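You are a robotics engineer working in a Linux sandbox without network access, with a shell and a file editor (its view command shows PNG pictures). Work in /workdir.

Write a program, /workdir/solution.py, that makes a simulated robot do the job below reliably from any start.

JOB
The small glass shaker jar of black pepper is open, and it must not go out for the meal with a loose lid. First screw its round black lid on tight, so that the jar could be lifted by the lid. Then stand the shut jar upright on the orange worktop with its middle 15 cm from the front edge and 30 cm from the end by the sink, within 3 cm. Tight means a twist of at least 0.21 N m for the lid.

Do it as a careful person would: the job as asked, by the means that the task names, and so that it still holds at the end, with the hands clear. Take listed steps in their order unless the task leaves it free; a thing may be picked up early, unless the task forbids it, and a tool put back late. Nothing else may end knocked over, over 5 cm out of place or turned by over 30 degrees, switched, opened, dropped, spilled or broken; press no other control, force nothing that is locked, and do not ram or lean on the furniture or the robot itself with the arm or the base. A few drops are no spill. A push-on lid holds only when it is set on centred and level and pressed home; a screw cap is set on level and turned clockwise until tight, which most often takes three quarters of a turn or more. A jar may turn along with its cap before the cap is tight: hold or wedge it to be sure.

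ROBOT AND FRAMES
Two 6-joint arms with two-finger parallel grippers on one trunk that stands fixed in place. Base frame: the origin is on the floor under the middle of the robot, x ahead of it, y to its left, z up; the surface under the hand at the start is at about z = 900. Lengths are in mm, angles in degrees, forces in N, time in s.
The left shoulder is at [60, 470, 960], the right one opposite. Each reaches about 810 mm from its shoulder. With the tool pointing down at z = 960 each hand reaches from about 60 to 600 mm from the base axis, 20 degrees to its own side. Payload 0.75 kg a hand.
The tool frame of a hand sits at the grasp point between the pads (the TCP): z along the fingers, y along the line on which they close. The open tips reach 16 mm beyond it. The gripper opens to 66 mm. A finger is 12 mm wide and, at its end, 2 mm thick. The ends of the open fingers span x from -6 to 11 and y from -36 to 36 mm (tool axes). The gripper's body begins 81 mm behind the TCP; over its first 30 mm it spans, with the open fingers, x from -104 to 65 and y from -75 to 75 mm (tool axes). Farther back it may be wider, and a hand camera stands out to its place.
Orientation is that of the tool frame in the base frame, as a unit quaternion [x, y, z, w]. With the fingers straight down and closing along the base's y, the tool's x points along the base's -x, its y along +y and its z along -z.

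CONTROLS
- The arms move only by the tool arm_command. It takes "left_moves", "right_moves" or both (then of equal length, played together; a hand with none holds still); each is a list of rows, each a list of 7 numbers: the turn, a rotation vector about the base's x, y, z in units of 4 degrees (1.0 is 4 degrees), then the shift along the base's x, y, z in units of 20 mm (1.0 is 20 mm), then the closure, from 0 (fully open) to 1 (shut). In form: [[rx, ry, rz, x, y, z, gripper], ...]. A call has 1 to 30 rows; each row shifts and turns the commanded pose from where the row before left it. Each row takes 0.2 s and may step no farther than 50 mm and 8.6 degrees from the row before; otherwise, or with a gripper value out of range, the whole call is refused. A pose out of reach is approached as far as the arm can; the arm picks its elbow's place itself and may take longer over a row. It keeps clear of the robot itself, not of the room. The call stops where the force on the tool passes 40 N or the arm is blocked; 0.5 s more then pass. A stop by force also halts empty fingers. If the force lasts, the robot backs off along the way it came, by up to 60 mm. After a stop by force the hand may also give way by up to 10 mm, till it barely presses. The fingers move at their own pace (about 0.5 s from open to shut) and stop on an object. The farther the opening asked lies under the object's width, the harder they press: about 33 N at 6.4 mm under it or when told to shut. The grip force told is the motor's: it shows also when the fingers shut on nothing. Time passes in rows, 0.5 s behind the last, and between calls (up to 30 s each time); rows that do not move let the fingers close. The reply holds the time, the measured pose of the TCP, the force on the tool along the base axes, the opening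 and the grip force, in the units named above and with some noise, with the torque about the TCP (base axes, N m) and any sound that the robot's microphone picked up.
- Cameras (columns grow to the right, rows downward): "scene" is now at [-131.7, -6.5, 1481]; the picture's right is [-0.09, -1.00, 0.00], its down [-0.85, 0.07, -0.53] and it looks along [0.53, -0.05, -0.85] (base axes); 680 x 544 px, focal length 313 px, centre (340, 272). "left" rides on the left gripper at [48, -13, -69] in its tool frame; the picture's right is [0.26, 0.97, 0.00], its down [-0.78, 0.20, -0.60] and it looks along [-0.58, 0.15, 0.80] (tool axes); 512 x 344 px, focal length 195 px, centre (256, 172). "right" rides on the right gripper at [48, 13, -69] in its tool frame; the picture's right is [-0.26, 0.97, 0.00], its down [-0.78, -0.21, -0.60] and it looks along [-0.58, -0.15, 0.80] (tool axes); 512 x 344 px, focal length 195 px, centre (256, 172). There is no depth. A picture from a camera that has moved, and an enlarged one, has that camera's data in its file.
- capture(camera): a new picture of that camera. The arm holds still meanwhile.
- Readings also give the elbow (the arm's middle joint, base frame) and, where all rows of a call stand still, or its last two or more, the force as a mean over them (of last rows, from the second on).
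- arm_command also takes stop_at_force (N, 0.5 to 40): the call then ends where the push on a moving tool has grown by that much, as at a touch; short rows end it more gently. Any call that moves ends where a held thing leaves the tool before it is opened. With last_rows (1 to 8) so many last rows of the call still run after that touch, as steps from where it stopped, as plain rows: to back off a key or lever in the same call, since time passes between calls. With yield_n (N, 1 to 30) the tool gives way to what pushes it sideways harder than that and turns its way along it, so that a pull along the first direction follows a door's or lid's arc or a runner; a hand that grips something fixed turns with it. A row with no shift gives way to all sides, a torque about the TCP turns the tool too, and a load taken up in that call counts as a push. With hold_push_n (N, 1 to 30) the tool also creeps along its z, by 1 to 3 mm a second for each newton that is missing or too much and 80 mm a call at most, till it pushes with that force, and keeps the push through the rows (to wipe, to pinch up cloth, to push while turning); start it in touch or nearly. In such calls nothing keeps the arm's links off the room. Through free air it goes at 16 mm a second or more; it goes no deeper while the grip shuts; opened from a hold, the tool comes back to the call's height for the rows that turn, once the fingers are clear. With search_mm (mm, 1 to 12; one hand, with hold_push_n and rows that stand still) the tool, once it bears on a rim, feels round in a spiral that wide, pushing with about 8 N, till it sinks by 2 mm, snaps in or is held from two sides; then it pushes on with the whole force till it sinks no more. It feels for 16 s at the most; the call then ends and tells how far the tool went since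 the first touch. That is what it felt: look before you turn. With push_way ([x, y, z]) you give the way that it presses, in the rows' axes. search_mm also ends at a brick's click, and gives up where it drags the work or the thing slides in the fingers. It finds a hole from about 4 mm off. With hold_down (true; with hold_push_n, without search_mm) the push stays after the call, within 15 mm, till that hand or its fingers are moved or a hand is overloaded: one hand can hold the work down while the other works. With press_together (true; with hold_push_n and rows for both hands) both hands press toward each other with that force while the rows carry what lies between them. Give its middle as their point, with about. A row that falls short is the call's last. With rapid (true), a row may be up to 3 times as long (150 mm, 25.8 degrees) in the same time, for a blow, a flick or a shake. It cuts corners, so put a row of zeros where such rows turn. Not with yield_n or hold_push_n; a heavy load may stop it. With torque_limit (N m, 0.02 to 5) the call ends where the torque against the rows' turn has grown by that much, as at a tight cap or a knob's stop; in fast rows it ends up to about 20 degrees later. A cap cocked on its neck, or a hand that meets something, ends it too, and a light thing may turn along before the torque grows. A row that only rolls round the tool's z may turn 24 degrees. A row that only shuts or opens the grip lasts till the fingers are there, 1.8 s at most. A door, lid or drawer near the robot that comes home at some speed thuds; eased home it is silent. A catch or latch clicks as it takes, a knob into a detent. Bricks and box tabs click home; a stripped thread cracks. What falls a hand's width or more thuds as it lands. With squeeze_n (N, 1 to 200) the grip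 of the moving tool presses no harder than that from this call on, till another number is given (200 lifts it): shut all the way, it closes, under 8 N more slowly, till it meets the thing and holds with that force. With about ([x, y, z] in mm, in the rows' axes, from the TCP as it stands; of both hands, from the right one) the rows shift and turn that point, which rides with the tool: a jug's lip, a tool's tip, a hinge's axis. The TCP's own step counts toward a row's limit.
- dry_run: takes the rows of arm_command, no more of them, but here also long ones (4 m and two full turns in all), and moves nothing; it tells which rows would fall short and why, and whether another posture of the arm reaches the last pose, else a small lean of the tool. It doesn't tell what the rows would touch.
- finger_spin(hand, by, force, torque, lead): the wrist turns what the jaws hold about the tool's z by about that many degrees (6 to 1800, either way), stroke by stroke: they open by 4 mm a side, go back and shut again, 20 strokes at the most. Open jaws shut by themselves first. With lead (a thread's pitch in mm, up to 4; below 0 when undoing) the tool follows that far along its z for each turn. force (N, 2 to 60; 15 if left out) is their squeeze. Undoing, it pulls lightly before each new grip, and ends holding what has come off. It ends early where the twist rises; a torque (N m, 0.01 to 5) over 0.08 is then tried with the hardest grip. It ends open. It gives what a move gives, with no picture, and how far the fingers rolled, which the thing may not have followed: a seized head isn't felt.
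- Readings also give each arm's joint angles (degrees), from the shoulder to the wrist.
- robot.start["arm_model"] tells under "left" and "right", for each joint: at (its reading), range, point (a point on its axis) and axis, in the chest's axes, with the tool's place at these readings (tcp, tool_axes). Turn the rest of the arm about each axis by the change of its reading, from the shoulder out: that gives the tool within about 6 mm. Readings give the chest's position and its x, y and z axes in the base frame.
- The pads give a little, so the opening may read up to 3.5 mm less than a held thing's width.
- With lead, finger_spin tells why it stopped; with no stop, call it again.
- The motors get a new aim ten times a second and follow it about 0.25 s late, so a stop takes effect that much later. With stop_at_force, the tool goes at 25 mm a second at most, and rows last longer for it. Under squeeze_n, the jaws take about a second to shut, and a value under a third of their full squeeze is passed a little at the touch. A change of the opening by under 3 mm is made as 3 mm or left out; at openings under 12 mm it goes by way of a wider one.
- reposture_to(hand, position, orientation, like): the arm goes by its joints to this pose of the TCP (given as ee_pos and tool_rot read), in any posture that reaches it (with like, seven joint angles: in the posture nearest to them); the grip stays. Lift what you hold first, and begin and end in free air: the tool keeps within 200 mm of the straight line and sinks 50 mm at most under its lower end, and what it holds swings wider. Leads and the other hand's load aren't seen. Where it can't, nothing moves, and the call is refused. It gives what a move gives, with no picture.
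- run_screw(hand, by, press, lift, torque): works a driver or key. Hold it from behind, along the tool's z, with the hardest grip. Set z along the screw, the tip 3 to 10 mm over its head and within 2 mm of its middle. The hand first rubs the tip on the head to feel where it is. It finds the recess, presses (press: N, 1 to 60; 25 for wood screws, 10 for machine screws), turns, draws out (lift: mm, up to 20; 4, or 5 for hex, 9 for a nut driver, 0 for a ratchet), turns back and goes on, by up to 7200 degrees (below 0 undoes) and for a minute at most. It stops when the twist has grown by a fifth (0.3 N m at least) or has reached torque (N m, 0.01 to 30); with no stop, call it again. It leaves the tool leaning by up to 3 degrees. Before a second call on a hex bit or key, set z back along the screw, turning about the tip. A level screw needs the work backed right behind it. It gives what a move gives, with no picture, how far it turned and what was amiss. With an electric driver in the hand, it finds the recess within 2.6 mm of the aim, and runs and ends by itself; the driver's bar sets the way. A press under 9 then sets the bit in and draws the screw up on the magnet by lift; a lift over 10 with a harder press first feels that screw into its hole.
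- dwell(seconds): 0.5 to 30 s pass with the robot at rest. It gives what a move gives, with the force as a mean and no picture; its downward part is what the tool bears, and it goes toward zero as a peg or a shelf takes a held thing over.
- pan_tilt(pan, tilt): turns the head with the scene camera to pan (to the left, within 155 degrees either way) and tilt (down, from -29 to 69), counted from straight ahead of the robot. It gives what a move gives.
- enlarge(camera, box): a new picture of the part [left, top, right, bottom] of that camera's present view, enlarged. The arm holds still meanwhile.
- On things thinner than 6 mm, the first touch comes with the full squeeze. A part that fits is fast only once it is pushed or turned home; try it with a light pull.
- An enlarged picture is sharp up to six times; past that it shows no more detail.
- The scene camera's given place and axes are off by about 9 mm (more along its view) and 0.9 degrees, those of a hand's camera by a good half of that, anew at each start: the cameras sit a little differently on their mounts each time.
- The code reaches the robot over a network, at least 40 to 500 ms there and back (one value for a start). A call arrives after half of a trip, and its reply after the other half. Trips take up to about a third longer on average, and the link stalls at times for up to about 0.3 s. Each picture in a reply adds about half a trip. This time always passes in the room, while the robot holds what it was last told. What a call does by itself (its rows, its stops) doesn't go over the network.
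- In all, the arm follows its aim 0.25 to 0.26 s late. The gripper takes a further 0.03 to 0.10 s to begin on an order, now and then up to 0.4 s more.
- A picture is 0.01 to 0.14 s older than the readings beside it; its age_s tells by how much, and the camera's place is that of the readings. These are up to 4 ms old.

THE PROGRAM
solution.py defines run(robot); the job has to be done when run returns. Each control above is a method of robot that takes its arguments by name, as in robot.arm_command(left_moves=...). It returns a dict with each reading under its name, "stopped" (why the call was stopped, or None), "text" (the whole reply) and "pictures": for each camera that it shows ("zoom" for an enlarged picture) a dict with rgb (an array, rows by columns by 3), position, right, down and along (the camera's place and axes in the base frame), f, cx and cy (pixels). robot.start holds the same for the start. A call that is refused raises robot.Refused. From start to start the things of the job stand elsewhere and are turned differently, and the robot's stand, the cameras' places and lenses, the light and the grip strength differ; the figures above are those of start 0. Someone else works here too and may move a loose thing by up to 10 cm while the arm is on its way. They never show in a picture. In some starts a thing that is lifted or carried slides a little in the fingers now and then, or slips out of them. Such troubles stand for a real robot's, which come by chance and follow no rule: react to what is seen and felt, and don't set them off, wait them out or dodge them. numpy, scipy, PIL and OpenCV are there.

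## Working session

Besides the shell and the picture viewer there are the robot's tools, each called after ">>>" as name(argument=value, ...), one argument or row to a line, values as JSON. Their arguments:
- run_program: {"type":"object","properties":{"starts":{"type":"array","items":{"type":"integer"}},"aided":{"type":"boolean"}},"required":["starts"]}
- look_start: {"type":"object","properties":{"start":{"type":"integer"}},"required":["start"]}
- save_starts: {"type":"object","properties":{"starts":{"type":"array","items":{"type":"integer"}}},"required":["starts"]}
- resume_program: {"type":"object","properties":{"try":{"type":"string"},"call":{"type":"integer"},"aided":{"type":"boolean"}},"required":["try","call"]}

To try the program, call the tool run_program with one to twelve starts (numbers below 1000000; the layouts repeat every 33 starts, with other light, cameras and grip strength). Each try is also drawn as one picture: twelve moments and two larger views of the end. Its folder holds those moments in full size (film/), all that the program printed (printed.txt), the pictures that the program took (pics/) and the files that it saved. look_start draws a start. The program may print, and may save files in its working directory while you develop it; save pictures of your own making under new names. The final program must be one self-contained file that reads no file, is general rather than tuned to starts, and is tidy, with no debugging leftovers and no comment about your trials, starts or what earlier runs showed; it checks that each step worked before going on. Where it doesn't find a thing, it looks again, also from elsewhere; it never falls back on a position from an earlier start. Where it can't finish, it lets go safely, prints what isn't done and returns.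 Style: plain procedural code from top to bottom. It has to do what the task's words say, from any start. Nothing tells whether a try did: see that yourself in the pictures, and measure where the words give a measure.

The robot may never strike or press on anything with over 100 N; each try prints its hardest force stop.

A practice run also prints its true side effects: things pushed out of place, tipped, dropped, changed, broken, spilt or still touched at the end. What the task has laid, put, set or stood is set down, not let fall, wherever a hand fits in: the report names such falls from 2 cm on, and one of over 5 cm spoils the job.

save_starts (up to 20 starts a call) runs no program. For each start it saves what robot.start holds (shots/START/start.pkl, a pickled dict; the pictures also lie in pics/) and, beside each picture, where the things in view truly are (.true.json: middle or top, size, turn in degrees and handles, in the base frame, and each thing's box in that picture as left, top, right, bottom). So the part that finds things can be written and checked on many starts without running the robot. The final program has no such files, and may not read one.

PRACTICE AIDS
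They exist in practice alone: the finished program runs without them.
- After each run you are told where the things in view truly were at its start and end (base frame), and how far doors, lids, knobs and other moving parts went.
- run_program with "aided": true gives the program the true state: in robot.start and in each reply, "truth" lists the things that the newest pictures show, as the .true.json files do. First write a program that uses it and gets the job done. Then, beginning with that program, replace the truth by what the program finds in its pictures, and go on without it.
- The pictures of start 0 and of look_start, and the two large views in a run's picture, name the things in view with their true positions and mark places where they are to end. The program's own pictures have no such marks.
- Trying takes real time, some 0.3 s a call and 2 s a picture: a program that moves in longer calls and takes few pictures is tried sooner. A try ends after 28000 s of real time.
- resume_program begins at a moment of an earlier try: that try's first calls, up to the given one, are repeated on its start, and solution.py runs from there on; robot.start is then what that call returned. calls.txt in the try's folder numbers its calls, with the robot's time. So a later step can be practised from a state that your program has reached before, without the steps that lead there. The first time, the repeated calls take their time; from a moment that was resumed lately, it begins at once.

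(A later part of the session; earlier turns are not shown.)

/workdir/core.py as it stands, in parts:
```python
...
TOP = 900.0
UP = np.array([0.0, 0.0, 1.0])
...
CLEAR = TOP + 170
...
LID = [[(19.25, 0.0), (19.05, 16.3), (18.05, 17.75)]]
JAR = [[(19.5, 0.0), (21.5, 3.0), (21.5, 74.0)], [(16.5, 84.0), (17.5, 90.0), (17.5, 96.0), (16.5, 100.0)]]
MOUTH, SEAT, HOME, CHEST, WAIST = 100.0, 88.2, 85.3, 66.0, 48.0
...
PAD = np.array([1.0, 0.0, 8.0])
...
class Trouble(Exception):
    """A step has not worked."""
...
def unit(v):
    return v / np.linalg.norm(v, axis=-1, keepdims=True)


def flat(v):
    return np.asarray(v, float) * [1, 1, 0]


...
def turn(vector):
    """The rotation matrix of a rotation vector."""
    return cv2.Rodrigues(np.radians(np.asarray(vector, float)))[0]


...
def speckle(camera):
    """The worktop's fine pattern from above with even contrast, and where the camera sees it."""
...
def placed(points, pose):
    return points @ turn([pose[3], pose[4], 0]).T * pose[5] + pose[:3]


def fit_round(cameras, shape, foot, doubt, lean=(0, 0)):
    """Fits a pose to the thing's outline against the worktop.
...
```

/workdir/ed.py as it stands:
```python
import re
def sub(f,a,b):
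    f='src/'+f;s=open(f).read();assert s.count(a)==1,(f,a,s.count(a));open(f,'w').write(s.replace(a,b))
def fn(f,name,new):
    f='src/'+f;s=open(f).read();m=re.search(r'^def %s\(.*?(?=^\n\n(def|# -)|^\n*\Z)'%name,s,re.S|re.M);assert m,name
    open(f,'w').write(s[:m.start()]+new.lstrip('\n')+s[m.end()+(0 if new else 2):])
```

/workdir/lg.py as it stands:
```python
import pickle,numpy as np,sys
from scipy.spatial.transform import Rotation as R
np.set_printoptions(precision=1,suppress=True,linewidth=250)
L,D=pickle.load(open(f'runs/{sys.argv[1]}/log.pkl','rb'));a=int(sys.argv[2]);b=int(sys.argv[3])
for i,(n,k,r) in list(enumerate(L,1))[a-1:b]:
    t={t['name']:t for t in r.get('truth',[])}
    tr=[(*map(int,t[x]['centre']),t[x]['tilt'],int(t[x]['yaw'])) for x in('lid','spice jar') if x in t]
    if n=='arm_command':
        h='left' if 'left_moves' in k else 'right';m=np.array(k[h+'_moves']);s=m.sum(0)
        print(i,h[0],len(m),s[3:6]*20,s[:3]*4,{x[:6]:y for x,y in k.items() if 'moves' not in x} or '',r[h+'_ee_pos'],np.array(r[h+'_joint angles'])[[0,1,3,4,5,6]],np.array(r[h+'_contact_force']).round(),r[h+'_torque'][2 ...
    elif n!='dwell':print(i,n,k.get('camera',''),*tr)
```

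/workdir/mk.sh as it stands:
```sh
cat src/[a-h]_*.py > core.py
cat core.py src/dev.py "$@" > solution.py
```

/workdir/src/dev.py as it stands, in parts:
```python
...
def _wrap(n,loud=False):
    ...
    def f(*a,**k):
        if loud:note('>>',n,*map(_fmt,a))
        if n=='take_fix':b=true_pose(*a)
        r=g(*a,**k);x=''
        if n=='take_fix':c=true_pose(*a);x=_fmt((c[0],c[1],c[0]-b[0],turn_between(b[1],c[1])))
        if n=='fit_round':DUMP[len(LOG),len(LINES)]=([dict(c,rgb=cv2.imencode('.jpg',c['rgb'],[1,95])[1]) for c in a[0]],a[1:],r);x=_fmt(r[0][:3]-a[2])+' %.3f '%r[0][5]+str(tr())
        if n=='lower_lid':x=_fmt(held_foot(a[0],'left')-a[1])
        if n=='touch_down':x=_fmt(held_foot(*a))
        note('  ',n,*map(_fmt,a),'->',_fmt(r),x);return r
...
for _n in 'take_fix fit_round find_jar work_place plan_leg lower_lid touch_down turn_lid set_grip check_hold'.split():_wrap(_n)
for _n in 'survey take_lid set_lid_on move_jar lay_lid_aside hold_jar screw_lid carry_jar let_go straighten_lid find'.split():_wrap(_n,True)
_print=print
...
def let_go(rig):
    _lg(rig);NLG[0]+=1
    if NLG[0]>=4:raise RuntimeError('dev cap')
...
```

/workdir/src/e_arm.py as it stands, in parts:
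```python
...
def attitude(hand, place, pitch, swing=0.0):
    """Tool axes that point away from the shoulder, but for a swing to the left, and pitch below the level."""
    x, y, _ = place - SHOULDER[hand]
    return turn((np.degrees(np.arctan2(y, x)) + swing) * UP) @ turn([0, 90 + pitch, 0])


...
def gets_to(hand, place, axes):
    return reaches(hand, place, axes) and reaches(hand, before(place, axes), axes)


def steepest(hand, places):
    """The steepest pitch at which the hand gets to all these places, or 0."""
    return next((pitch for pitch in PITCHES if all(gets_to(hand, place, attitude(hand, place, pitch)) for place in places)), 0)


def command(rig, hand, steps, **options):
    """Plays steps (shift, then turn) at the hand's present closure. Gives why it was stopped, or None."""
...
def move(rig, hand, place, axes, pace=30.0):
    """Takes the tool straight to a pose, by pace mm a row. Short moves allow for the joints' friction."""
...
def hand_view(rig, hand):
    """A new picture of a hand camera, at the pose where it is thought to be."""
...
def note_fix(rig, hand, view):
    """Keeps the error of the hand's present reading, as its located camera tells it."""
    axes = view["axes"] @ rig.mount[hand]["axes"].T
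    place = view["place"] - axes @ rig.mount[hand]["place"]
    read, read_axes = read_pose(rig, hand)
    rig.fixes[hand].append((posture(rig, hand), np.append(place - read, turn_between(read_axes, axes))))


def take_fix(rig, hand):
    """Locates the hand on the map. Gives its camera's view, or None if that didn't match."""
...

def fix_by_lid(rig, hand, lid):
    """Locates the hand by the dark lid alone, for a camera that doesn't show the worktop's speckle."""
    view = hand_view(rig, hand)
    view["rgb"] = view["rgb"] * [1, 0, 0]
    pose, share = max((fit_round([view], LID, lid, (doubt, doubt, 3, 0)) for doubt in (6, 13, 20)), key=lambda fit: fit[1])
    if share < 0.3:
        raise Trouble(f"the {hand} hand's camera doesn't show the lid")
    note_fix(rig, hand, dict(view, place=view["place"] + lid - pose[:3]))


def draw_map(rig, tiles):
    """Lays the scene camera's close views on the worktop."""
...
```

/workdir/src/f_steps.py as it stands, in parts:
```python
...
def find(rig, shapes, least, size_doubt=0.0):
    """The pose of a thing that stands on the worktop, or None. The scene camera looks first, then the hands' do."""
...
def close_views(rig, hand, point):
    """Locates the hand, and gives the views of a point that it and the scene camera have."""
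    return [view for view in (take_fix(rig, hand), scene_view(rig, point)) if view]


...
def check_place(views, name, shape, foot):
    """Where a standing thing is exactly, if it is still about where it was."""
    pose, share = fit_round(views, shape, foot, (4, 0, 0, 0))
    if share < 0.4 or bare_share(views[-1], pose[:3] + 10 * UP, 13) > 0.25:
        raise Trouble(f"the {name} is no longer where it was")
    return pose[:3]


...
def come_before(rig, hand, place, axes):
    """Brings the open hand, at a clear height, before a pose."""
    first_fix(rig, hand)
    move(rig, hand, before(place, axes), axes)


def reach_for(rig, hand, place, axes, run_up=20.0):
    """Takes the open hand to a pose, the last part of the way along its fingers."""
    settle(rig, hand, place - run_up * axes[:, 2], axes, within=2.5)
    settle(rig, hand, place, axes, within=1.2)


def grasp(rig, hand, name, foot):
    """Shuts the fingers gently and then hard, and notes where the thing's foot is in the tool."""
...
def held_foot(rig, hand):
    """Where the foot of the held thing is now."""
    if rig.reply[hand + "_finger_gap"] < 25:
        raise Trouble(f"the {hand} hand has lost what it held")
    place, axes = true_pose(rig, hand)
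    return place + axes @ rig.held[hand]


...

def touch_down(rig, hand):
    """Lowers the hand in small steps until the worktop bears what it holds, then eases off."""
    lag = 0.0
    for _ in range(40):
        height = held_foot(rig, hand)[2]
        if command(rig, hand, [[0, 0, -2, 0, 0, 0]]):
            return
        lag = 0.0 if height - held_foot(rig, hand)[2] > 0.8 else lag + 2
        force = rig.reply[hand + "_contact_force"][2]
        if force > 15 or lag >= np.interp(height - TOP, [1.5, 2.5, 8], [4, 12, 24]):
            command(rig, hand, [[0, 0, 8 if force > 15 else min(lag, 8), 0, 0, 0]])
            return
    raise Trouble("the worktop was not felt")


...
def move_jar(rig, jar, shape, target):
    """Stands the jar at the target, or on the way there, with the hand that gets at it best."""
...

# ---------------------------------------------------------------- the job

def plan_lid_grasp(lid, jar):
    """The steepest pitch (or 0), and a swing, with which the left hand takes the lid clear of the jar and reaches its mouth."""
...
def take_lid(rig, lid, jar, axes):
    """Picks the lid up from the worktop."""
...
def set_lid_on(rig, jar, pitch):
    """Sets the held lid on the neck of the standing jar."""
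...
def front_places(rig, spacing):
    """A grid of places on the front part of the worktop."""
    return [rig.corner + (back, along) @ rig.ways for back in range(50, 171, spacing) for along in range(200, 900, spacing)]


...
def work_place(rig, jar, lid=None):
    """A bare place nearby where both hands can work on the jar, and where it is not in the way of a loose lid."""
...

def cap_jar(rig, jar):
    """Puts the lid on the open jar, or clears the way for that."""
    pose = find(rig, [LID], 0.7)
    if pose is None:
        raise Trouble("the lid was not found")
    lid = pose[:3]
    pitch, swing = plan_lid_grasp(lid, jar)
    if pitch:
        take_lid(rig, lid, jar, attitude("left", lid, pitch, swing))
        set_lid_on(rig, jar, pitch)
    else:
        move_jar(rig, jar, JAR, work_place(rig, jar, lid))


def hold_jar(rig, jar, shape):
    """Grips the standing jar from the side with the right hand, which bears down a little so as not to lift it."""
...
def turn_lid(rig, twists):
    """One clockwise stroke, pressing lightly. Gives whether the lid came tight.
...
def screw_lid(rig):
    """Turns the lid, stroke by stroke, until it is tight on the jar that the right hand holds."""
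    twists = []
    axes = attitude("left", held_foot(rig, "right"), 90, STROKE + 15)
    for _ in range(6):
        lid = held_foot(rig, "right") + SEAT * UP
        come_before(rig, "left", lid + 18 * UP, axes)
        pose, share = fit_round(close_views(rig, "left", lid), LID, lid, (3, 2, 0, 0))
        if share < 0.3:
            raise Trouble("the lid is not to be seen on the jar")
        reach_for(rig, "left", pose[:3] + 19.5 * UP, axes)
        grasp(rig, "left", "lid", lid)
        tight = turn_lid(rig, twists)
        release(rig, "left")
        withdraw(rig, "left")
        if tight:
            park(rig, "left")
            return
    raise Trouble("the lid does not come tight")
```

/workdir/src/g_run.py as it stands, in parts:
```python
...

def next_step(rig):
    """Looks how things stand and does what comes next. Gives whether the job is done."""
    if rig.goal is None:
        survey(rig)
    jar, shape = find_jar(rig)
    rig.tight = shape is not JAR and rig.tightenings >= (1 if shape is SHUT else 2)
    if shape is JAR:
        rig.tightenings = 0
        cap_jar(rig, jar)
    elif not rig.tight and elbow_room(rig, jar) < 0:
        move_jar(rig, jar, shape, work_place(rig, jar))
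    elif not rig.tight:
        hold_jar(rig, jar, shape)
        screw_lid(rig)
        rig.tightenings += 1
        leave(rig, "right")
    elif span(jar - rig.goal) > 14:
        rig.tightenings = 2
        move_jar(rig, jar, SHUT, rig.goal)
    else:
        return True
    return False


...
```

```bash
cd /workdir && python3 ev.py $(ls runs | tail -1 | cut -c1-3) | cut -c1-190
```

```text
032_start7 312 err [ 1. -3.] lidz 995.0 maxtilt 1 F27 tw [['0.35', '0.42', '0.48']] low [' [ 0.1 -0.3 -3.5]'] DONE
      46 SLID lid [6.1 2.2 1.6] tilt 6
032_start8 230 err [ 1. -4.] lidz 995.0 maxtilt 1 F35 tw [['0.36', '0.41', '0.45']] low [' [-0.3  0.  -0.9]'] DONE
032_start10 312 err [ 3. -1.] lidz 995.0 maxtilt 1 F30 tw [['0.32', '0.39', '0.46']] low [' [ 0.1  0.4 -0.4]'] DONE
032_start13 199 err [-30. 138.] lidz 997.0 maxtilt 5 F31 tw [] low [' [-0.7  0.3 -2.9]'] FAIL
      108 MOVED spice jar [404. 139. 950.]->[410. 139. 951.] tilt 3 hand 43->44
      109 Letting go and looking again: the right hand has missed the jar
      138 Letting go and looking again: the right hand has missed the jar
      164 Letting go and looking again: the right hand has missed the jar
      191 MOVED spice jar [414. 138. 950.]->[422. 138. 951.] tilt 3 hand 42->42
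      192 Letting go and looking again: the right hand has missed the jar
          if NLG[0]>=4:raise RuntimeError('dev cap')
032_start18 315 err [-2. -2.] lidz 995.0 maxtilt 1 F30 tw [['0.32', '0.44', '0.45']] low [' [-0.5  0.5 -2.6]'] DONE
032_start20 398 err [ 0. -1.] lidz 994.0 maxtilt 2 F32 tw [['0.39', '0.44', '0.62']] low [' [-1.2  1.  -4.2]'] DONE
      174 SLID lid [-24.   -2.3 -11.8] tilt 0
      286 SLID spice jar [4.3 0.6 5.5] tilt 0
032_start24 398 err [1. 1.] lidz 995.0 maxtilt 2 F33 tw [['0.36', '0.43', '0.47']] low [' [0.3 0.3 0. ]'] DONE
032_start25 251 err [-2. -2.] lidz 995.0 maxtilt 1 F31 tw [['0.38', '0.48', '0.48']] low [' [ 0.2 -0.4  0.1]'] DONE
      52 SLID lid [-0.   0.6  3.7] tilt 1
032_start32 367 err [3. 1.] lidz 995.0 maxtilt 3 F31 tw [['0.34', '0.44', '0.50']] low [' [-0.4 -0.3 -0.5]'] DONE
      255 SLID spice jar [12.9  0.1 12.9] tilt 0
```

```bash
cd /workdir && grep -A14 ">> hold_jar" runs/032_start13/notes.txt | head -16 | cut -c1-220; python3 lg.py 032_start13 96 110 | cut -c1-220; python3 lg.py 032_start20 170 176 | cut -c1-220; cat runs/032_*/notes.txt | grep ncc | sort -k3 -n | head -8; python3 lg.py 032_start32 252 270 | cut -c1-220
```

```text
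91 >> hold_jar  [390.1 138.5 900. ] CAPPED
92    take_fix  right -> None ([ 380.8  -17.  1064.4] R[ -0.4  40.  -41. ] [0. 0. 0.] [0. 0. 0.])
93    fit_round [view0] CAPPED [390.1 138.5 900. ] (4 0 0 0) -> ([390.2 138.5 900.    0.    0.    1. ] 0.84) [0. 0. 0.] 1.000 [(404, 139, 997, 0, -69), (404, 139, 950, 0, 118)]
96    fit_round [view0] LID [390.2 138.5 988.2] (6 6 3 0) -> ([403.2 162.7 985.4   1.8  -3.7   1. ] 0.50) [13.  24.2 -2.8] 1.000 [(404, 139, 997, 0, -69), (404, 139, 950, 0, 118)]
96    fit_round [view0] LID [390.2 138.5 988.2] (13 13 3 0) -> ([406.4 174.9 987.4   0.4  -2.2   1. ] 0.82) [16.2 36.4 -0.8] 1.000 [(404, 139, 997, 0, -69), (404, 139, 950, 0, 118)]
96    fit_round [view0] LID [390.2 138.5 988.2] (20 20 3 0) -> ([406.4 174.9 987.4   0.4  -2.3   1. ] 0.81) [16.2 36.4 -0.8] 1.000 [(404, 139, 997, 0, -69), (404, 139, 950, 0, 118)]
97    fit_round [view0] CAPPED [390.2 138.5 900. ] (4 0 0 0) -> ([390.2 138.5 900.    0.    0.    1. ] 0.86) [-0.  0.  0.] 1.000 [(404, 139, 997, 0, -69), (404, 139, 950, 0, 118)]
104    fit_round [view0] LID [390.2 138.5 988.2] (6 6 3 0) -> ([ 395.4  136.4 1000.3   -0.7    1.7    1. ] 0.52) [ 5.2 -2.  12.1] 1.000 [(404, 139, 997, 0, -69), (404, 139, 950, 0, 118)]
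104    fit_round [view0] LID [390.2 138.5 988.2] (13 13 3 0) -> ([ 395.3  136.5 1000.4   -0.4    2.1    1. ] 0.52) [ 5.1 -2.  12.2] 1.000 [(404, 139, 997, 0, -69), (404, 139, 950, 0, 118)]
104    fit_round [view0] LID [390.2 138.5 988.2] (20 20 3 0) -> ([ 395.4  136.8 1000.5   -0.6    1.8    1. ] 0.52) [ 5.2 -1.7 12.3] 1.000 [(404, 139, 997, 0, -69), (404, 139, 950, 0, 118)]
105    fit_round [view0] CAPPED [390.2 138.5 900. ] (4 0 0 0) -> ([390.2 138.5 900.    0.    0.    1. ] 0.69) [0.1 0.  0. ] 1.000 [(404, 139, 997, 0, -69), (404, 139, 950, 0, 118)]
108    set_grip  right 0 -> 33.80 
109    set_grip  right 0 -> 33.40 
109 Letting go and looking again: the right hand has missed the jar
109 >> let_go 
--
96 capture right (404, 139, 997, 0, -69) (404, 139, 950, 0, 118)
97 enlarge scene (404, 139, 997, 0, -69) (404, 139, 950, 0, 118)
98 r 6 [ 16.8  78.  -26.3] [-0.6  0.7  0.9]  [401.5, 118.5, 978.1] [  49.7   42.3   75.2  112.9   40.8 -124.4] [-13. -18.   2.] 0.29 66.0 (404, 139, 997, 0, -69) (404, 139, 950, 0, 118) 
99 r 1 [-3.4 -0.4 12.3] [ 0.8 -0.6 -0.7]  [399.8, 121.7, 977.1] [  50.2   42.5   75.1  113.8   40.  -125.2] [12. 13. -3.] 0.4 66.0 (404, 139, 997, 0, -69) (404, 139, 950, 0, 118) 
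100 r 1 [-1.  -2.1  5.3] [0.6 0.1 0.2]  [399.9, 120.9, 975.8] [  50.2   42.5   75.5  114.6   40.1 -125.4] [14. 18. -5.] -0.3 66.0 (404, 139, 997, 0, -69) (404, 139, 950, 0, 118) 
101 r 1 [-0.4 -1.4  4.6] [-0.2 -1.   0.2]  [398.1, 120.2, 975.8] [  50.2   42.3   75.7  113.9   40.2 -125.5] [ 8. 11. -6.] -0.23 66.0 (404, 139, 997, 0, -69) (404, 139, 950, 0, 118) 
102 r 1 [2.5 0.1 7.7] [ 0.8  0.5 -0.6]  [398.6, 120.2, 984.6] [  50.2   41.5   75.7  114.3   40.2 -125.2] [ 9. 10. -7.] 0.24 66.0 (404, 139, 997, 0, -69) (404, 139, 950, 0, 118) 
104 capture right (404, 139, 997, 0, -69) (404, 139, 950, 0, 118)
105 enlarge scene (404, 139, 997, 0, -69) (404, 139, 950, 0, 118)
106 r 4 [  8.9  52.3 -18.3] [-1.2 -0.1  0.1]  [408.1, 168.1, 987.1] [  52.7   50.4   58.4  106.7   35.  -115.1] [-15. -21.   2.] 0.25 66.0 (404, 139, 997, 0, -69) (404, 139, 950, 0, 118) 
107 r 1 [-1.5  2.9 -8.6] [-0.3  1.1  0.2]  [405.7, 171.5, 978.2] [  53.    51.5   57.7  106.2   34.8 -114.1] [-13. -20.   4.] 0.4 66.0 (404, 139, 997, 0, -69) (404, 139, 950, 0, 118) 
108 r 3 [0. 0. 0.] [0. 0. 0.] {'squeez': 10} [405.4, 173.1, 978.3] [  53.1   51.7   57.1  105.8   34.8 -113.6] [-12. -16.   3.] 0.07 33.8 (412, 138, 998, 3, -69) (410, 139, 951, 3, 118) 
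109 r 3 [0. 0. 0.] [0. 0. 0.] {'squeez': 200} [405.3, 173.2, 978.1] [  53.1   51.8   57.   105.5   34.8 -113.2] [-12. -17.   2.] 0.11 33.4 (412, 139, 998, 3, -69) (410, 139, 951, 3, 118) 
110 l 3 [0. 0. 0.] [0. 0. 0.] {'squeez': 200} [326.1, 472.7, 1150.1] [  1.3 -17.   90.6  -2.5 103.9  21. ] [ 1. -1. -5.] -0.03 46.8 (412, 139, 998, 3, -69) (410, 139, 951, 3, 118) 
170 l 2 [0. 0. 0.] [ -0.2  -0.6 -15. ] {'hold_p': 3} [413.7, 149.6, 1006.1] [40.5 23.5 67.6  3.9 88.1 42. ] [-3.  2.  9.] 0.29 37.8 (415, 153, 995, 1, 11) (414, 153, 950, 1, 90) 
171 l 2 [0. 0. 0.] [-0.1 -0.2 -5. ] {'hold_p': 3} [413.7, 149.6, 1006.2] [40.6 23.5 67.6  3.9 88.1 37.1] [-11.   8.   6.] 0.41 37.8 (415, 153, 995, 0, 6) (414, 153, 950, 0, 90) 
172 l 2 [0. 0. 0.] [-0.1 -0.2 -5. ] {'hold_p': 3} [413.5, 149.3, 1006.0] [40.7 23.5 67.6  3.6 88.1 32.5] [-5.  3. 13.] 0.4 37.8 (414, 153, 995, 0, 1) (414, 153, 950, 0, 89) 
173 l 2 [0. 0. 0.] [-0.1 -0.2 -5. ] {'hold_p': 3} [413.2, 149.1, 1005.9] [40.9 23.6 67.6  3.4 88.2 27.7] [-7.  5. 11.] 0.46 37.8 (414, 153, 995, 0, -4) (414, 152, 950, 0, 89) 
174 l 2 [0. 0. 0.] [-0.1 -0.2 -5. ] {'hold_p': 3} [413.0, 148.6, 1005.6] [40.9 23.6 67.6  3.4 88.2 23.2] [-5.  1. 16.] 0.61 37.8 (414, 152, 994, 0, -9) (414, 152, 950, 0, 88) 
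175 l 3 [0. 0. 0.] [0. 0. 0.] {'squeez': 200} [412.4, 148.9, 990.6] [40.9 25.2 67.9  3.4 88.2 20.9] [ 3. -3.  7.] 0.0 46.8 (414, 152, 995, 0, -8) (414, 152, 950, 0, 88) 
176 l 3 [0. 0. 0.] [0. 0. 0.] {'squeez': 200} [412.2, 149.2, 987.5] [40.9 25.2 68.4  3.4 87.7 20.9] [ 6. -5.  6.] -0.01 65.9 (414, 152, 995, 0, -8) (414, 152, 950, 0, 88) 
257 ncc -0.040 [(344, 106, 995, 0, -24), (343, 106, 950, 0, -161)]
289 ncc 0.639 [(459, 18, 1003, 1, -9), (459, 19, 959, 1, 88)]
245 ncc 0.841 [(457, 24, 1007, 1, -11), (457, 24, 963, 1, 86)]
265 ncc 0.982 [(414, 161, 1013, 1, -22), (414, 161, 968, 1, 94)]
241 ncc 0.983 [(364, 179, 1015, 1, -105), (364, 179, 970, 1, 158)]
215 ncc 0.985 [(418, 142, 1016, 1, -9), (418, 141, 972, 1, 88)]
297 ncc 0.985 [(346, 103, 1007, 0, -23), (346, 102, 962, 0, -160)]
244 ncc 0.988 [(370, 167, 1010, 0, -105), (370, 167, 965, 0, 158)]
252 l 2 [ 3.6 -9.5  0.6] [ 0.4 -0.5 -0.3]  [340.1, 117.1, 966.4] [ 52.    3.  109.9  -1.5  37.3   0.3] [-6. 10. -2.] 0.03 41.4 (340, 118, 1012, 0, -22) (340, 118, 967, 0, -159) 
254 capture left (340, 117, 1012, 0, -22) (340, 117, 967, 0, -159)
255 l 3 [  4.1 -14.   -1.3] [-0.2  0.4 -0.7]  [345.7, 102.7, 967.2] [ 52.4   5.4 106.7  -1.   37.9  -0.1] [-6. 10. -2.] 0.01 41.0 (343, 107, 995, 0, -24) (343, 107, 950, 0, -161) 
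257 capture left (344, 106, 995, 0, -24) (343, 106, 950, 0, -161)
258 l 1 [ 0.  0. -2.] [0. 0. 0.]  [345.9, 102.3, 967.1] [ 52.4   5.5 106.6  -1.   37.9  -0.1] [-6.  7.  3.] -0.03 41.0 (344, 106, 995, 0, -24) (343, 106, 950, 0, -161) 
259 l 1 [ 0.  0. -2.] [0. 0. 0.]  [346.5, 101.1, 967.1] [ 52.4   5.6 106.6  -1.   37.6  -0.1] [-4.  4.  6.] 0.01 41.0 (344, 105, 995, 0, -24) (344, 105, 950, 0, -161) 
260 l 1 [ 0.  0. -2.] [0. 0. 0.]  [347.3, 100.6, 967.0] [ 52.4   5.7 106.6  -1.   37.3  -0.1] [-3.  4.  8.] 0.05 41.0 (345, 105, 995, 0, -24) (345, 105, 950, 0, -161) 
261 l 1 [ 0.  0. -2.] [0. 0. 0.]  [348.0, 99.2, 967.4] [ 52.4   5.8 106.6  -1.1  36.7  -0.1] [ 1.  1. 12.] -0.01 41.0 (346, 103, 995, 0, -24) (346, 103, 950, 0, -161) 
262 l 1 [ 0.  0. -2.] [0. 0. 0.]  [348.6, 98.5, 967.1] [ 52.4   5.8 106.6  -1.1  36.4  -0.1] [-1.  0. 12.] 0.06 41.0 (346, 102, 995, 0, -24) (346, 102, 950, 0, -160) 
263 l 1 [ 0.  0. -2.] [0. 0. 0.]  [349.2, 97.9, 967.3] [ 52.4   5.8 106.7  -1.1  35.9  -0.1] [ 1.  0. 14.] 0.01 41.0 (347, 102, 995, 0, -24) (347, 102, 950, 0, -160) 
264 l 1 [ 0.  0. -2.] [0. 0. 0.]  [349.5, 97.5, 967.4] [ 52.4   5.8 106.8  -1.1  35.7  -0.1] [ 0. -1. 17.] 0.03 41.0 (347, 101, 995, 0, -24) (347, 102, 950, 0, -160) 
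265 l 1 [0. 0. 8.] [0. 0. 0.]  [349.0, 97.9, 967.3] [ 52.4   5.8 106.7  -1.1  36.   -0.1] [-3.  3.  2.] -0.05 41.0 (347, 102, 995, 0, -24) (347, 102, 950, 0, -160) 
266 l 3 [0. 0. 0.] [0. 0. 0.] {'squeez': 200} [348.7, 97.7, 967.4] [ 52.4   5.8 106.7  -0.9  36.1  -0.1] [-2.  2. -1.] -0.02 46.9 (346, 102, 995, 0, -24) (346, 102, 950, 0, -160) 
267 l 3 [0. 0. 0.] [0. 0. 0.] {'squeez': 200} [349.4, 98.2, 967.4] [ 52.4   5.8 106.7  -1.3  36.    0. ] [ 2. -0.  2.] -0.03 65.9 (346, 102, 995, 0, -24) (346, 102, 950, 0, -160) 
268 l 7 [-23.6  28.3  54.9] [-0.   0.2  0.1]  [324.5, 126.2, 1003.4] [ 52.7  -2.1 108.3  -0.8  44.8   0. ] [ 4. -5. -5.] -0.02 65.9 (346, 102, 995, 0, -24) (346, 102, 950, 0, -160) 
269 l 3 [10.5 -4.1 82.6] [-2.1 -2.6  0.2]  [336.6, 119.3, 1083.7] [52.2 -3.3 95.1 -1.2 56.7 -0.6] [-0. -1. -8.] 0.04 65.9 (346, 102, 995, 0, -24) (346, 102, 950, 0, -160) 
270 l 12 [-27.4 342.3  46.8] [ 7.1 32.2 73.8]  [307.8, 463.8, 1148.6] [  2.6 -20.6  93.9  -1.4 103.8  24.7] [ -9.  -1. -10.] -0.03 65.9 (346, 102, 995, 0, -24) (346, 102, 950, 0, -160) 
```

```bash
cd /workdir && grep -c "def ease_off" src/f_steps.py; python3 - <<'E'
from ed import *
fn('e_arm.py','fix_by_lid','''
def fix_by_lid(rig, hand, lid):
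    """Locates the hand by the bearing of the dark lid, for a camera that doesn't show the worktop's speckle."""
    view = hand_view(rig, hand)
    view["rgb"] = view["rgb"] * np.uint8([1, 0, 0])
    pose, share = max((fit_round([view], LID, lid, (doubt, doubt, 3, 0.1)) for doubt in (6, 13, 20)), key=lambda fit: fit[1])
    if share < 0.3:
        raise Trouble(f"the {hand} hand's camera doesn't show the lid")
    bearing = unit(pose[:3] - view["place"])
    note_fix(rig, hand, dict(view, place=lid - (lid - view["place"]) @ bearing * bearing))
''')
fn('f_steps.py','touch_down','''
def touch_down(rig, hand):
    """Lowers the hand in small steps until the worktop bears what it holds."""
    lag = 0.0
    for _ in range(40):
        height = held_foot(rig, hand)[2]
        if command(rig, hand, [[0, 0, -2, 0, 0, 0]]):
            return
        lag = 0.0 if height - held_foot(rig, hand)[2] > 0.8 else lag + 2
        if rig.reply[hand + "_contact_force"][2] > 15 or lag >= np.interp(height - TOP, [1.5, 2.5, 8], [4, 12, 24]):
            ease_off(rig, hand)
            return
    raise Trouble("the worktop was not felt")
''')
sub('f_steps.py','def touch_down(','''def ease_off(rig, hand):
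    """Takes the downward push off a hand, so that it doesn't sink when it lets go."""
    for _ in range(8):
        if rig.reply[hand + "_contact_force"][2] > 3:
            command(rig, hand, [[0, 0, 3, 0, 0, 0]])


def touch_down(''')
sub('f_steps.py','''        tight = turn_lid(rig, twists)
''','''        tight = turn_lid(rig, twists)
        ease_off(rig, "left")
''')
# move the letting-go steps before the job
s=open('src/g_run.py').read();i=s.index('def next_step');head=s[:i];open('src/g_run.py','w').write('\n\n'+s[i:])
import re
f=open('src/f_steps.py').read()
m=re.search(r'^def front_places.*?\n\n\n',f,re.S|re.M);fp=m.group(0);f=f.replace(fp,'')
mark='# ---------------------------------------------------------------- the job'
f=f.replace(mark,fp+head.lstrip('\n')+mark);open('src/f_steps.py','w').write(f)
fn('f_steps.py','cap_jar','''
def cap_jar(rig, jar):
    """Puts the lid on the open jar, or clears the way for that."""
    pose = find(rig, [LID], 0.7)
    if pose is None:
        lift_lid_off(rig, jar)
        return
    lid = pose[:3]
    pitch, swing = plan_lid_grasp(lid, jar)
    if pitch:
        take_lid(rig, lid, jar, attitude("left", lid, pitch, swing))
        set_lid_on(rig, jar, pitch)
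    else:
        move_jar(rig, jar, JAR, work_place(rig, jar, lid))
''')
sub('f_steps.py','def cap_jar(','''def lift_lid_off(rig, jar):
    """Takes a lid that sits askew off the jar and lays it on the worktop."""
    pitch = steepest("left", [flat(jar) + (CLEAR + 20) * UP])
    options = [attitude("left", jar, pitch, swing) for swing in range(-40, 141, 10)]
    options = [axes for axes in options if gets_to("left", jar + (MOUTH + 15) * UP, axes)]
    if not pitch or not options:
        raise Trouble("the left hand cannot get at the jar's mouth")
    come_before(rig, "left", jar + (MOUTH + 15) * UP, attitude("left", jar, pitch))
    views = close_views(rig, "left", jar + 80 * UP)
    jar = check_place(views, "jar", JAR[:1], jar)
    leans = [(0, 0)] + [18 * turn(angle * UP)[0, :2] for angle in range(0, 360, 45)]
    pose, share = max((fit_round(views, LID, jar + (MOUTH - 4) * UP, (3, 4, 6, 0), lean) for lean in leans), key=lambda fit: fit[1])
    if share < 0.5 or pose[2] < TOP + HOME - 2:
        raise Trouble("the lid was found neither on the worktop nor on the jar")
    axes = max(options, key=lambda axes: abs(axes[:2, 1] @ pose[3:5]))
    place = placed(12 * UP, pose) - axes @ PAD
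    come_before(rig, "left", place, axes)
    take_fix(rig, "left")
    reach_for(rig, "left", place, axes, run_up=30)
    grasp(rig, "left", "lid", pose[:3])
    move(rig, "left", place + 35 * UP, axes, pace=4.0)
    let_go(rig)


def cap_jar(''')
sub('dev.py','straighten_lid','lift_lid_off')
E
cat > src/dev_cock.py <<'E'

_ll=lower_lid;NL=[0]
def lower_lid(rig,mouth):
    NL[0]+=1
    if NL[0]==1:
        a=(mouth[0]*7)%360;mouth=mouth+3.2*turn(a*UP)[0]
    return _ll(rig,mouth)
E
sh mk.sh src/dev_cock.py; python3 -c "import solution"
```

```text
0
```

>>> run_program(
  starts=[13,22,24,8],
  aided=true,
)

```text
start 13: the program ran to its end; ended at 414 s after 359 calls; force stops 0; side effects: none; picture: runs/033_start13/film.png
truly, at the start (base frame, mm): spice jar middle [404.0, 139.0, 950.0], turned 118.0 degrees; right end of the worktop top [710.0, 30.0, 900.0], turned -90.0 degrees; lid middle [380.0, 19.0, 909.0], turned -90.0 degrees; top right unit drawer middle [543.0, -50.0, 780.0], slid to 0.0 (shut 0.0, open 475.0); mixing bowl middle [710.0, 120.0, 950.0], turned -90.0 degrees
truly, at the end (base frame, mm): spice jar middle [450.0, 0.0, 950.0], turned 113.0 degrees; right end of the worktop top [710.0, 30.0, 900.0], turned -90.0 degrees; olive bowl middle [640.0, 560.0, 920.0], turned -90.0 degrees; steel cup middle [659.0, 491.0, 916.0], turned -90.0 degrees; anchovy dish middle [629.0, 665.0, 911.0], turned -90.0 degrees; anchovy fillet middle [629.0, 659.0, 912.0], turned -93.0 degrees; mint bowl middle [713.0, 537.0, 920.0], turned -90.0 degrees; mayonnaise bowl middle [694.0, 615.0, 923.0], turned -90.0 degrees
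truly, parts that move: top right unit drawer slides from 0 (shut) to 475 (open) mm: 0 at the start, 0 to 0 on the way, 0 at the end; second right unit drawer slides from 0 (shut) to 475 (open) mm: 0 at the start, 0 to 0 on the way, 0 at the end; right middle cupboard door turns from 0 (shut) to 108 (open) degrees: 0 at the start, 0 to 0 on the way, 0 at the end
355    # 355 arm_command ['left hand out of reach, approached as far as the arm can: row 3 (row 3: the arm is stretched; short by 5.0 mm and 0.0 degrees)']
359 Done: the lid is tight and the jar stands at its place.

start 22: the program ran to its end; ended at 436 s after 422 calls; force stops 0; side effects: none; picture: runs/033_start22/film.png
truly, at the start (base frame, mm): spice jar middle [353.0, 222.0, 950.0], turned -116.0 degrees; right end of the worktop top [660.0, 30.0, 900.0], turned -90.0 degrees; lid middle [330.0, 100.0, 909.0], turned -90.0 degrees; steel cup middle [609.0, 491.0, 916.0], turned -90.0 degrees; olive middle [580.0, 559.0, 927.0], turned -82.0 degrees; top right unit drawer middle [493.0, -50.0, 780.0], slid to 0.0 (shut 0.0, open 475.0); olive bowl middle [590.0, 560.0, 920.0], turned -90.0 degrees; olive middle [589.0, 578.0, 926.0], turned -11.0 degrees; olive middle [599.0, 562.0, 921.0], turned -96.0 degrees; fork middle [620.0, -35.0, 911.0], turned -2.0 degrees; olive middle [611.0, 558.0, 926.0], turned -93.0 degrees; spoon middle [620.0, -85.0, 909.0], turned 3.0 degrees; wooden spoon middle [665.0, 305.0, 908.0], turned 10.0 degrees; mixing bowl middle [660.0, 120.0, 950.0], turned -90.0 degrees; mint bowl middle [663.0, 537.0, 920.0], turned -90.0 degrees
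truly, at the end (base frame, mm): spice jar middle [400.0, -2.0, 950.0], turned -131.0 degrees; right end of the worktop top [660.0, 30.0, 900.0], turned -90.0 degrees; olive middle [589.0, 578.0, 926.0], turned -11.0 degrees; olive bowl middle [590.0, 560.0, 920.0], turned -90.0 degrees; steel cup middle [609.0, 491.0, 916.0], turned -90.0 degrees; olive middle [611.0, 558.0, 926.0], turned -93.0 degrees; anchovy dish middle [579.0, 665.0, 911.0], turned -90.0 degrees; anchovy fillet middle [579.0, 659.0, 912.0], turned -93.0 degrees; mint bowl middle [663.0, 537.0, 920.0], turned -90.0 degrees; mayonnaise bowl middle [644.0, 615.0, 923.0], turned -90.0 degrees; garlic dish middle [650.0, 659.0, 956.0], turned -90.0 degrees; gherkin bowl middle [585.0, 743.0, 920.0], turned -90.0 degrees
truly, parts that move: top right unit drawer slides from 0 (shut) to 475 (open) mm: 0 at the start, 0 to 0 on the way, 0 at the end; second right unit drawer slides from 0 (shut) to 475 (open) mm: 0 at the start, 0 to 0 on the way, 0 at the end
422 Done: the lid is tight and the jar stands at its place.

start 24: the program ran to its end; ended at 553 s after 542 calls; force stops 0; side effects: none; picture: runs/033_start24/film.png
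truly, at the start (base frame, mm): spice jar middle [502.0, 113.0, 950.0], turned 97.0 degrees; right end of the worktop top [760.0, -70.0, 900.0], turned -90.0 degrees; lid middle [430.0, 38.0, 909.0], turned -90.0 degrees
truly, at the end (base frame, mm): spice jar middle [500.0, -99.0, 950.0], turned 80.0 degrees; right end of the worktop top [760.0, -70.0, 900.0], turned -90.0 degrees; olive bowl middle [690.0, 460.0, 920.0], turned -90.0 degrees; anchovy dish middle [679.0, 565.0, 911.0], turned -90.0 degrees; anchovy fillet middle [679.0, 559.0, 912.0], turned -93.0 degrees; lid middle [500.0, -99.0, 995.0], turned -36.0 degrees
truly, parts that move: top right unit drawer slides from 0 (shut) to 475 (open) mm: 0 at the start, 0 to 0 on the way, 0 at the end; second right unit drawer slides from 0 (shut) to 475 (open) mm: 0 at the start, 0 to 0 on the way, 0 at the end; right middle cupboard door turns from 0 (shut) to 108 (open) degrees: 0 at the start, 0 to 0 on the way, 0 at the end
542 Done: the lid is tight and the jar stands at its place.

start 8: the program ran to its end; ended at 373 s after 362 calls; force stops 0; side effects: none; picture: runs/033_start8/film.png
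truly, at the start (base frame, mm): spice jar middle [373.0, 87.0, 950.0], turned 151.0 degrees; right end of the worktop top [660.0, 30.0, 900.0], turned -90.0 degrees; lid middle [330.0, 15.0, 909.0], turned -90.0 degrees; top right unit drawer middle [493.0, -50.0, 780.0], slid to 0.0 (shut 0.0, open 475.0); mixing bowl middle [660.0, 120.0, 950.0], turned -90.0 degrees; fork middle [620.0, -35.0, 911.0], turned -2.0 degrees; spoon middle [620.0, -85.0, 909.0], turned 3.0 degrees
truly, at the end (base frame, mm): spice jar middle [401.0, -2.0, 950.0], turned 148.0 degrees; right end of the worktop top [660.0, 30.0, 900.0], turned -90.0 degrees; olive bowl middle [590.0, 560.0, 920.0], turned -90.0 degrees; steel cup middle [609.0, 491.0, 916.0], turned -90.0 degrees; anchovy fillet middle [579.0, 659.0, 912.0], turned -93.0 degrees; anchovy dish middle [579.0, 665.0, 911.0], turned -90.0 degrees; mint bowl middle [663.0, 537.0, 920.0], turned -90.0 degrees; mayonnaise bowl middle [644.0, 615.0, 923.0], turned -90.0 degrees; garlic dish middle [650.0, 659.0, 956.0], turned -90.0 degrees; gherkin bowl middle [585.0, 743.0, 920.0], turned -90.0 degrees; onion bowl middle [651.0, 703.0, 923.0], turned -90.0 degrees; chilli sauce dish middle [642.0, 744.0, 957.0], turned -90.0 degrees
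truly, parts that move: top right unit drawer slides from 0 (shut) to 475 (open) mm: 0 at the start, 0 to 0 on the way, 0 at the end; second right unit drawer slides from 0 (shut) to 475 (open) mm: 0 at the start, 0 to 0 on the way, 0 at the end
362 Done: the lid is tight and the jar stands at its place.
```

```bash
cd /workdir && python3 ev.py $(ls runs | tail -1 | cut -c1-3) | cut -c1-190
```

```text
033_start8 362 err [ 1. -2.] lidz 995.0 maxtilt 1 F32 tw [['0.36', '0.47', '0.46']] low [' [-0.3  0.4  0.1]', ' [ 0.2  0.4 -0.9]'] DONE
      78 FELL lid [ 375.   87. 1009.]->[ 375.   86. 1001.] tilt 15
033_start13 359 err [0. 0.] lidz 995.0 maxtilt 1 F32 tw [['0.37', '0.42', '0.44']] low [' [ 0.1  0.3 -0.4]', ' [-0.2 -0.8 -3.7]'] DONE
      83 FELL lid [ 401.  141. 1009.]->[ 396.  144. 1002.] tilt 41
033_start22 422 err [ 0. -2.] lidz 995.0 maxtilt 1 F29 tw [['0.37', '0.42', '0.46']] low [' [-0.2  0.2  0.3]', ' [-0.3  0.9 -4.2]'] DONE
      74 FELL lid [ 356.  221. 1009.]->[ 356.  221. 1001.] tilt 19
      128 SLID lid [ -1.6  -2.3 -13.6] tilt 16
      129 SLID lid [ 1.8  1.  13.1] tilt 17
033_start24 542 err [0. 1.] lidz 995.0 maxtilt 2 F32 tw [['0.31', '0.45', '0.48']] low [' [-0.4 -0.2 -0.3]', ' [ 0.5 -0.2 -0.4]'] DONE
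      76 FELL lid [ 503.  116. 1009.]->[ 504.  116. 1002.] tilt 22
```

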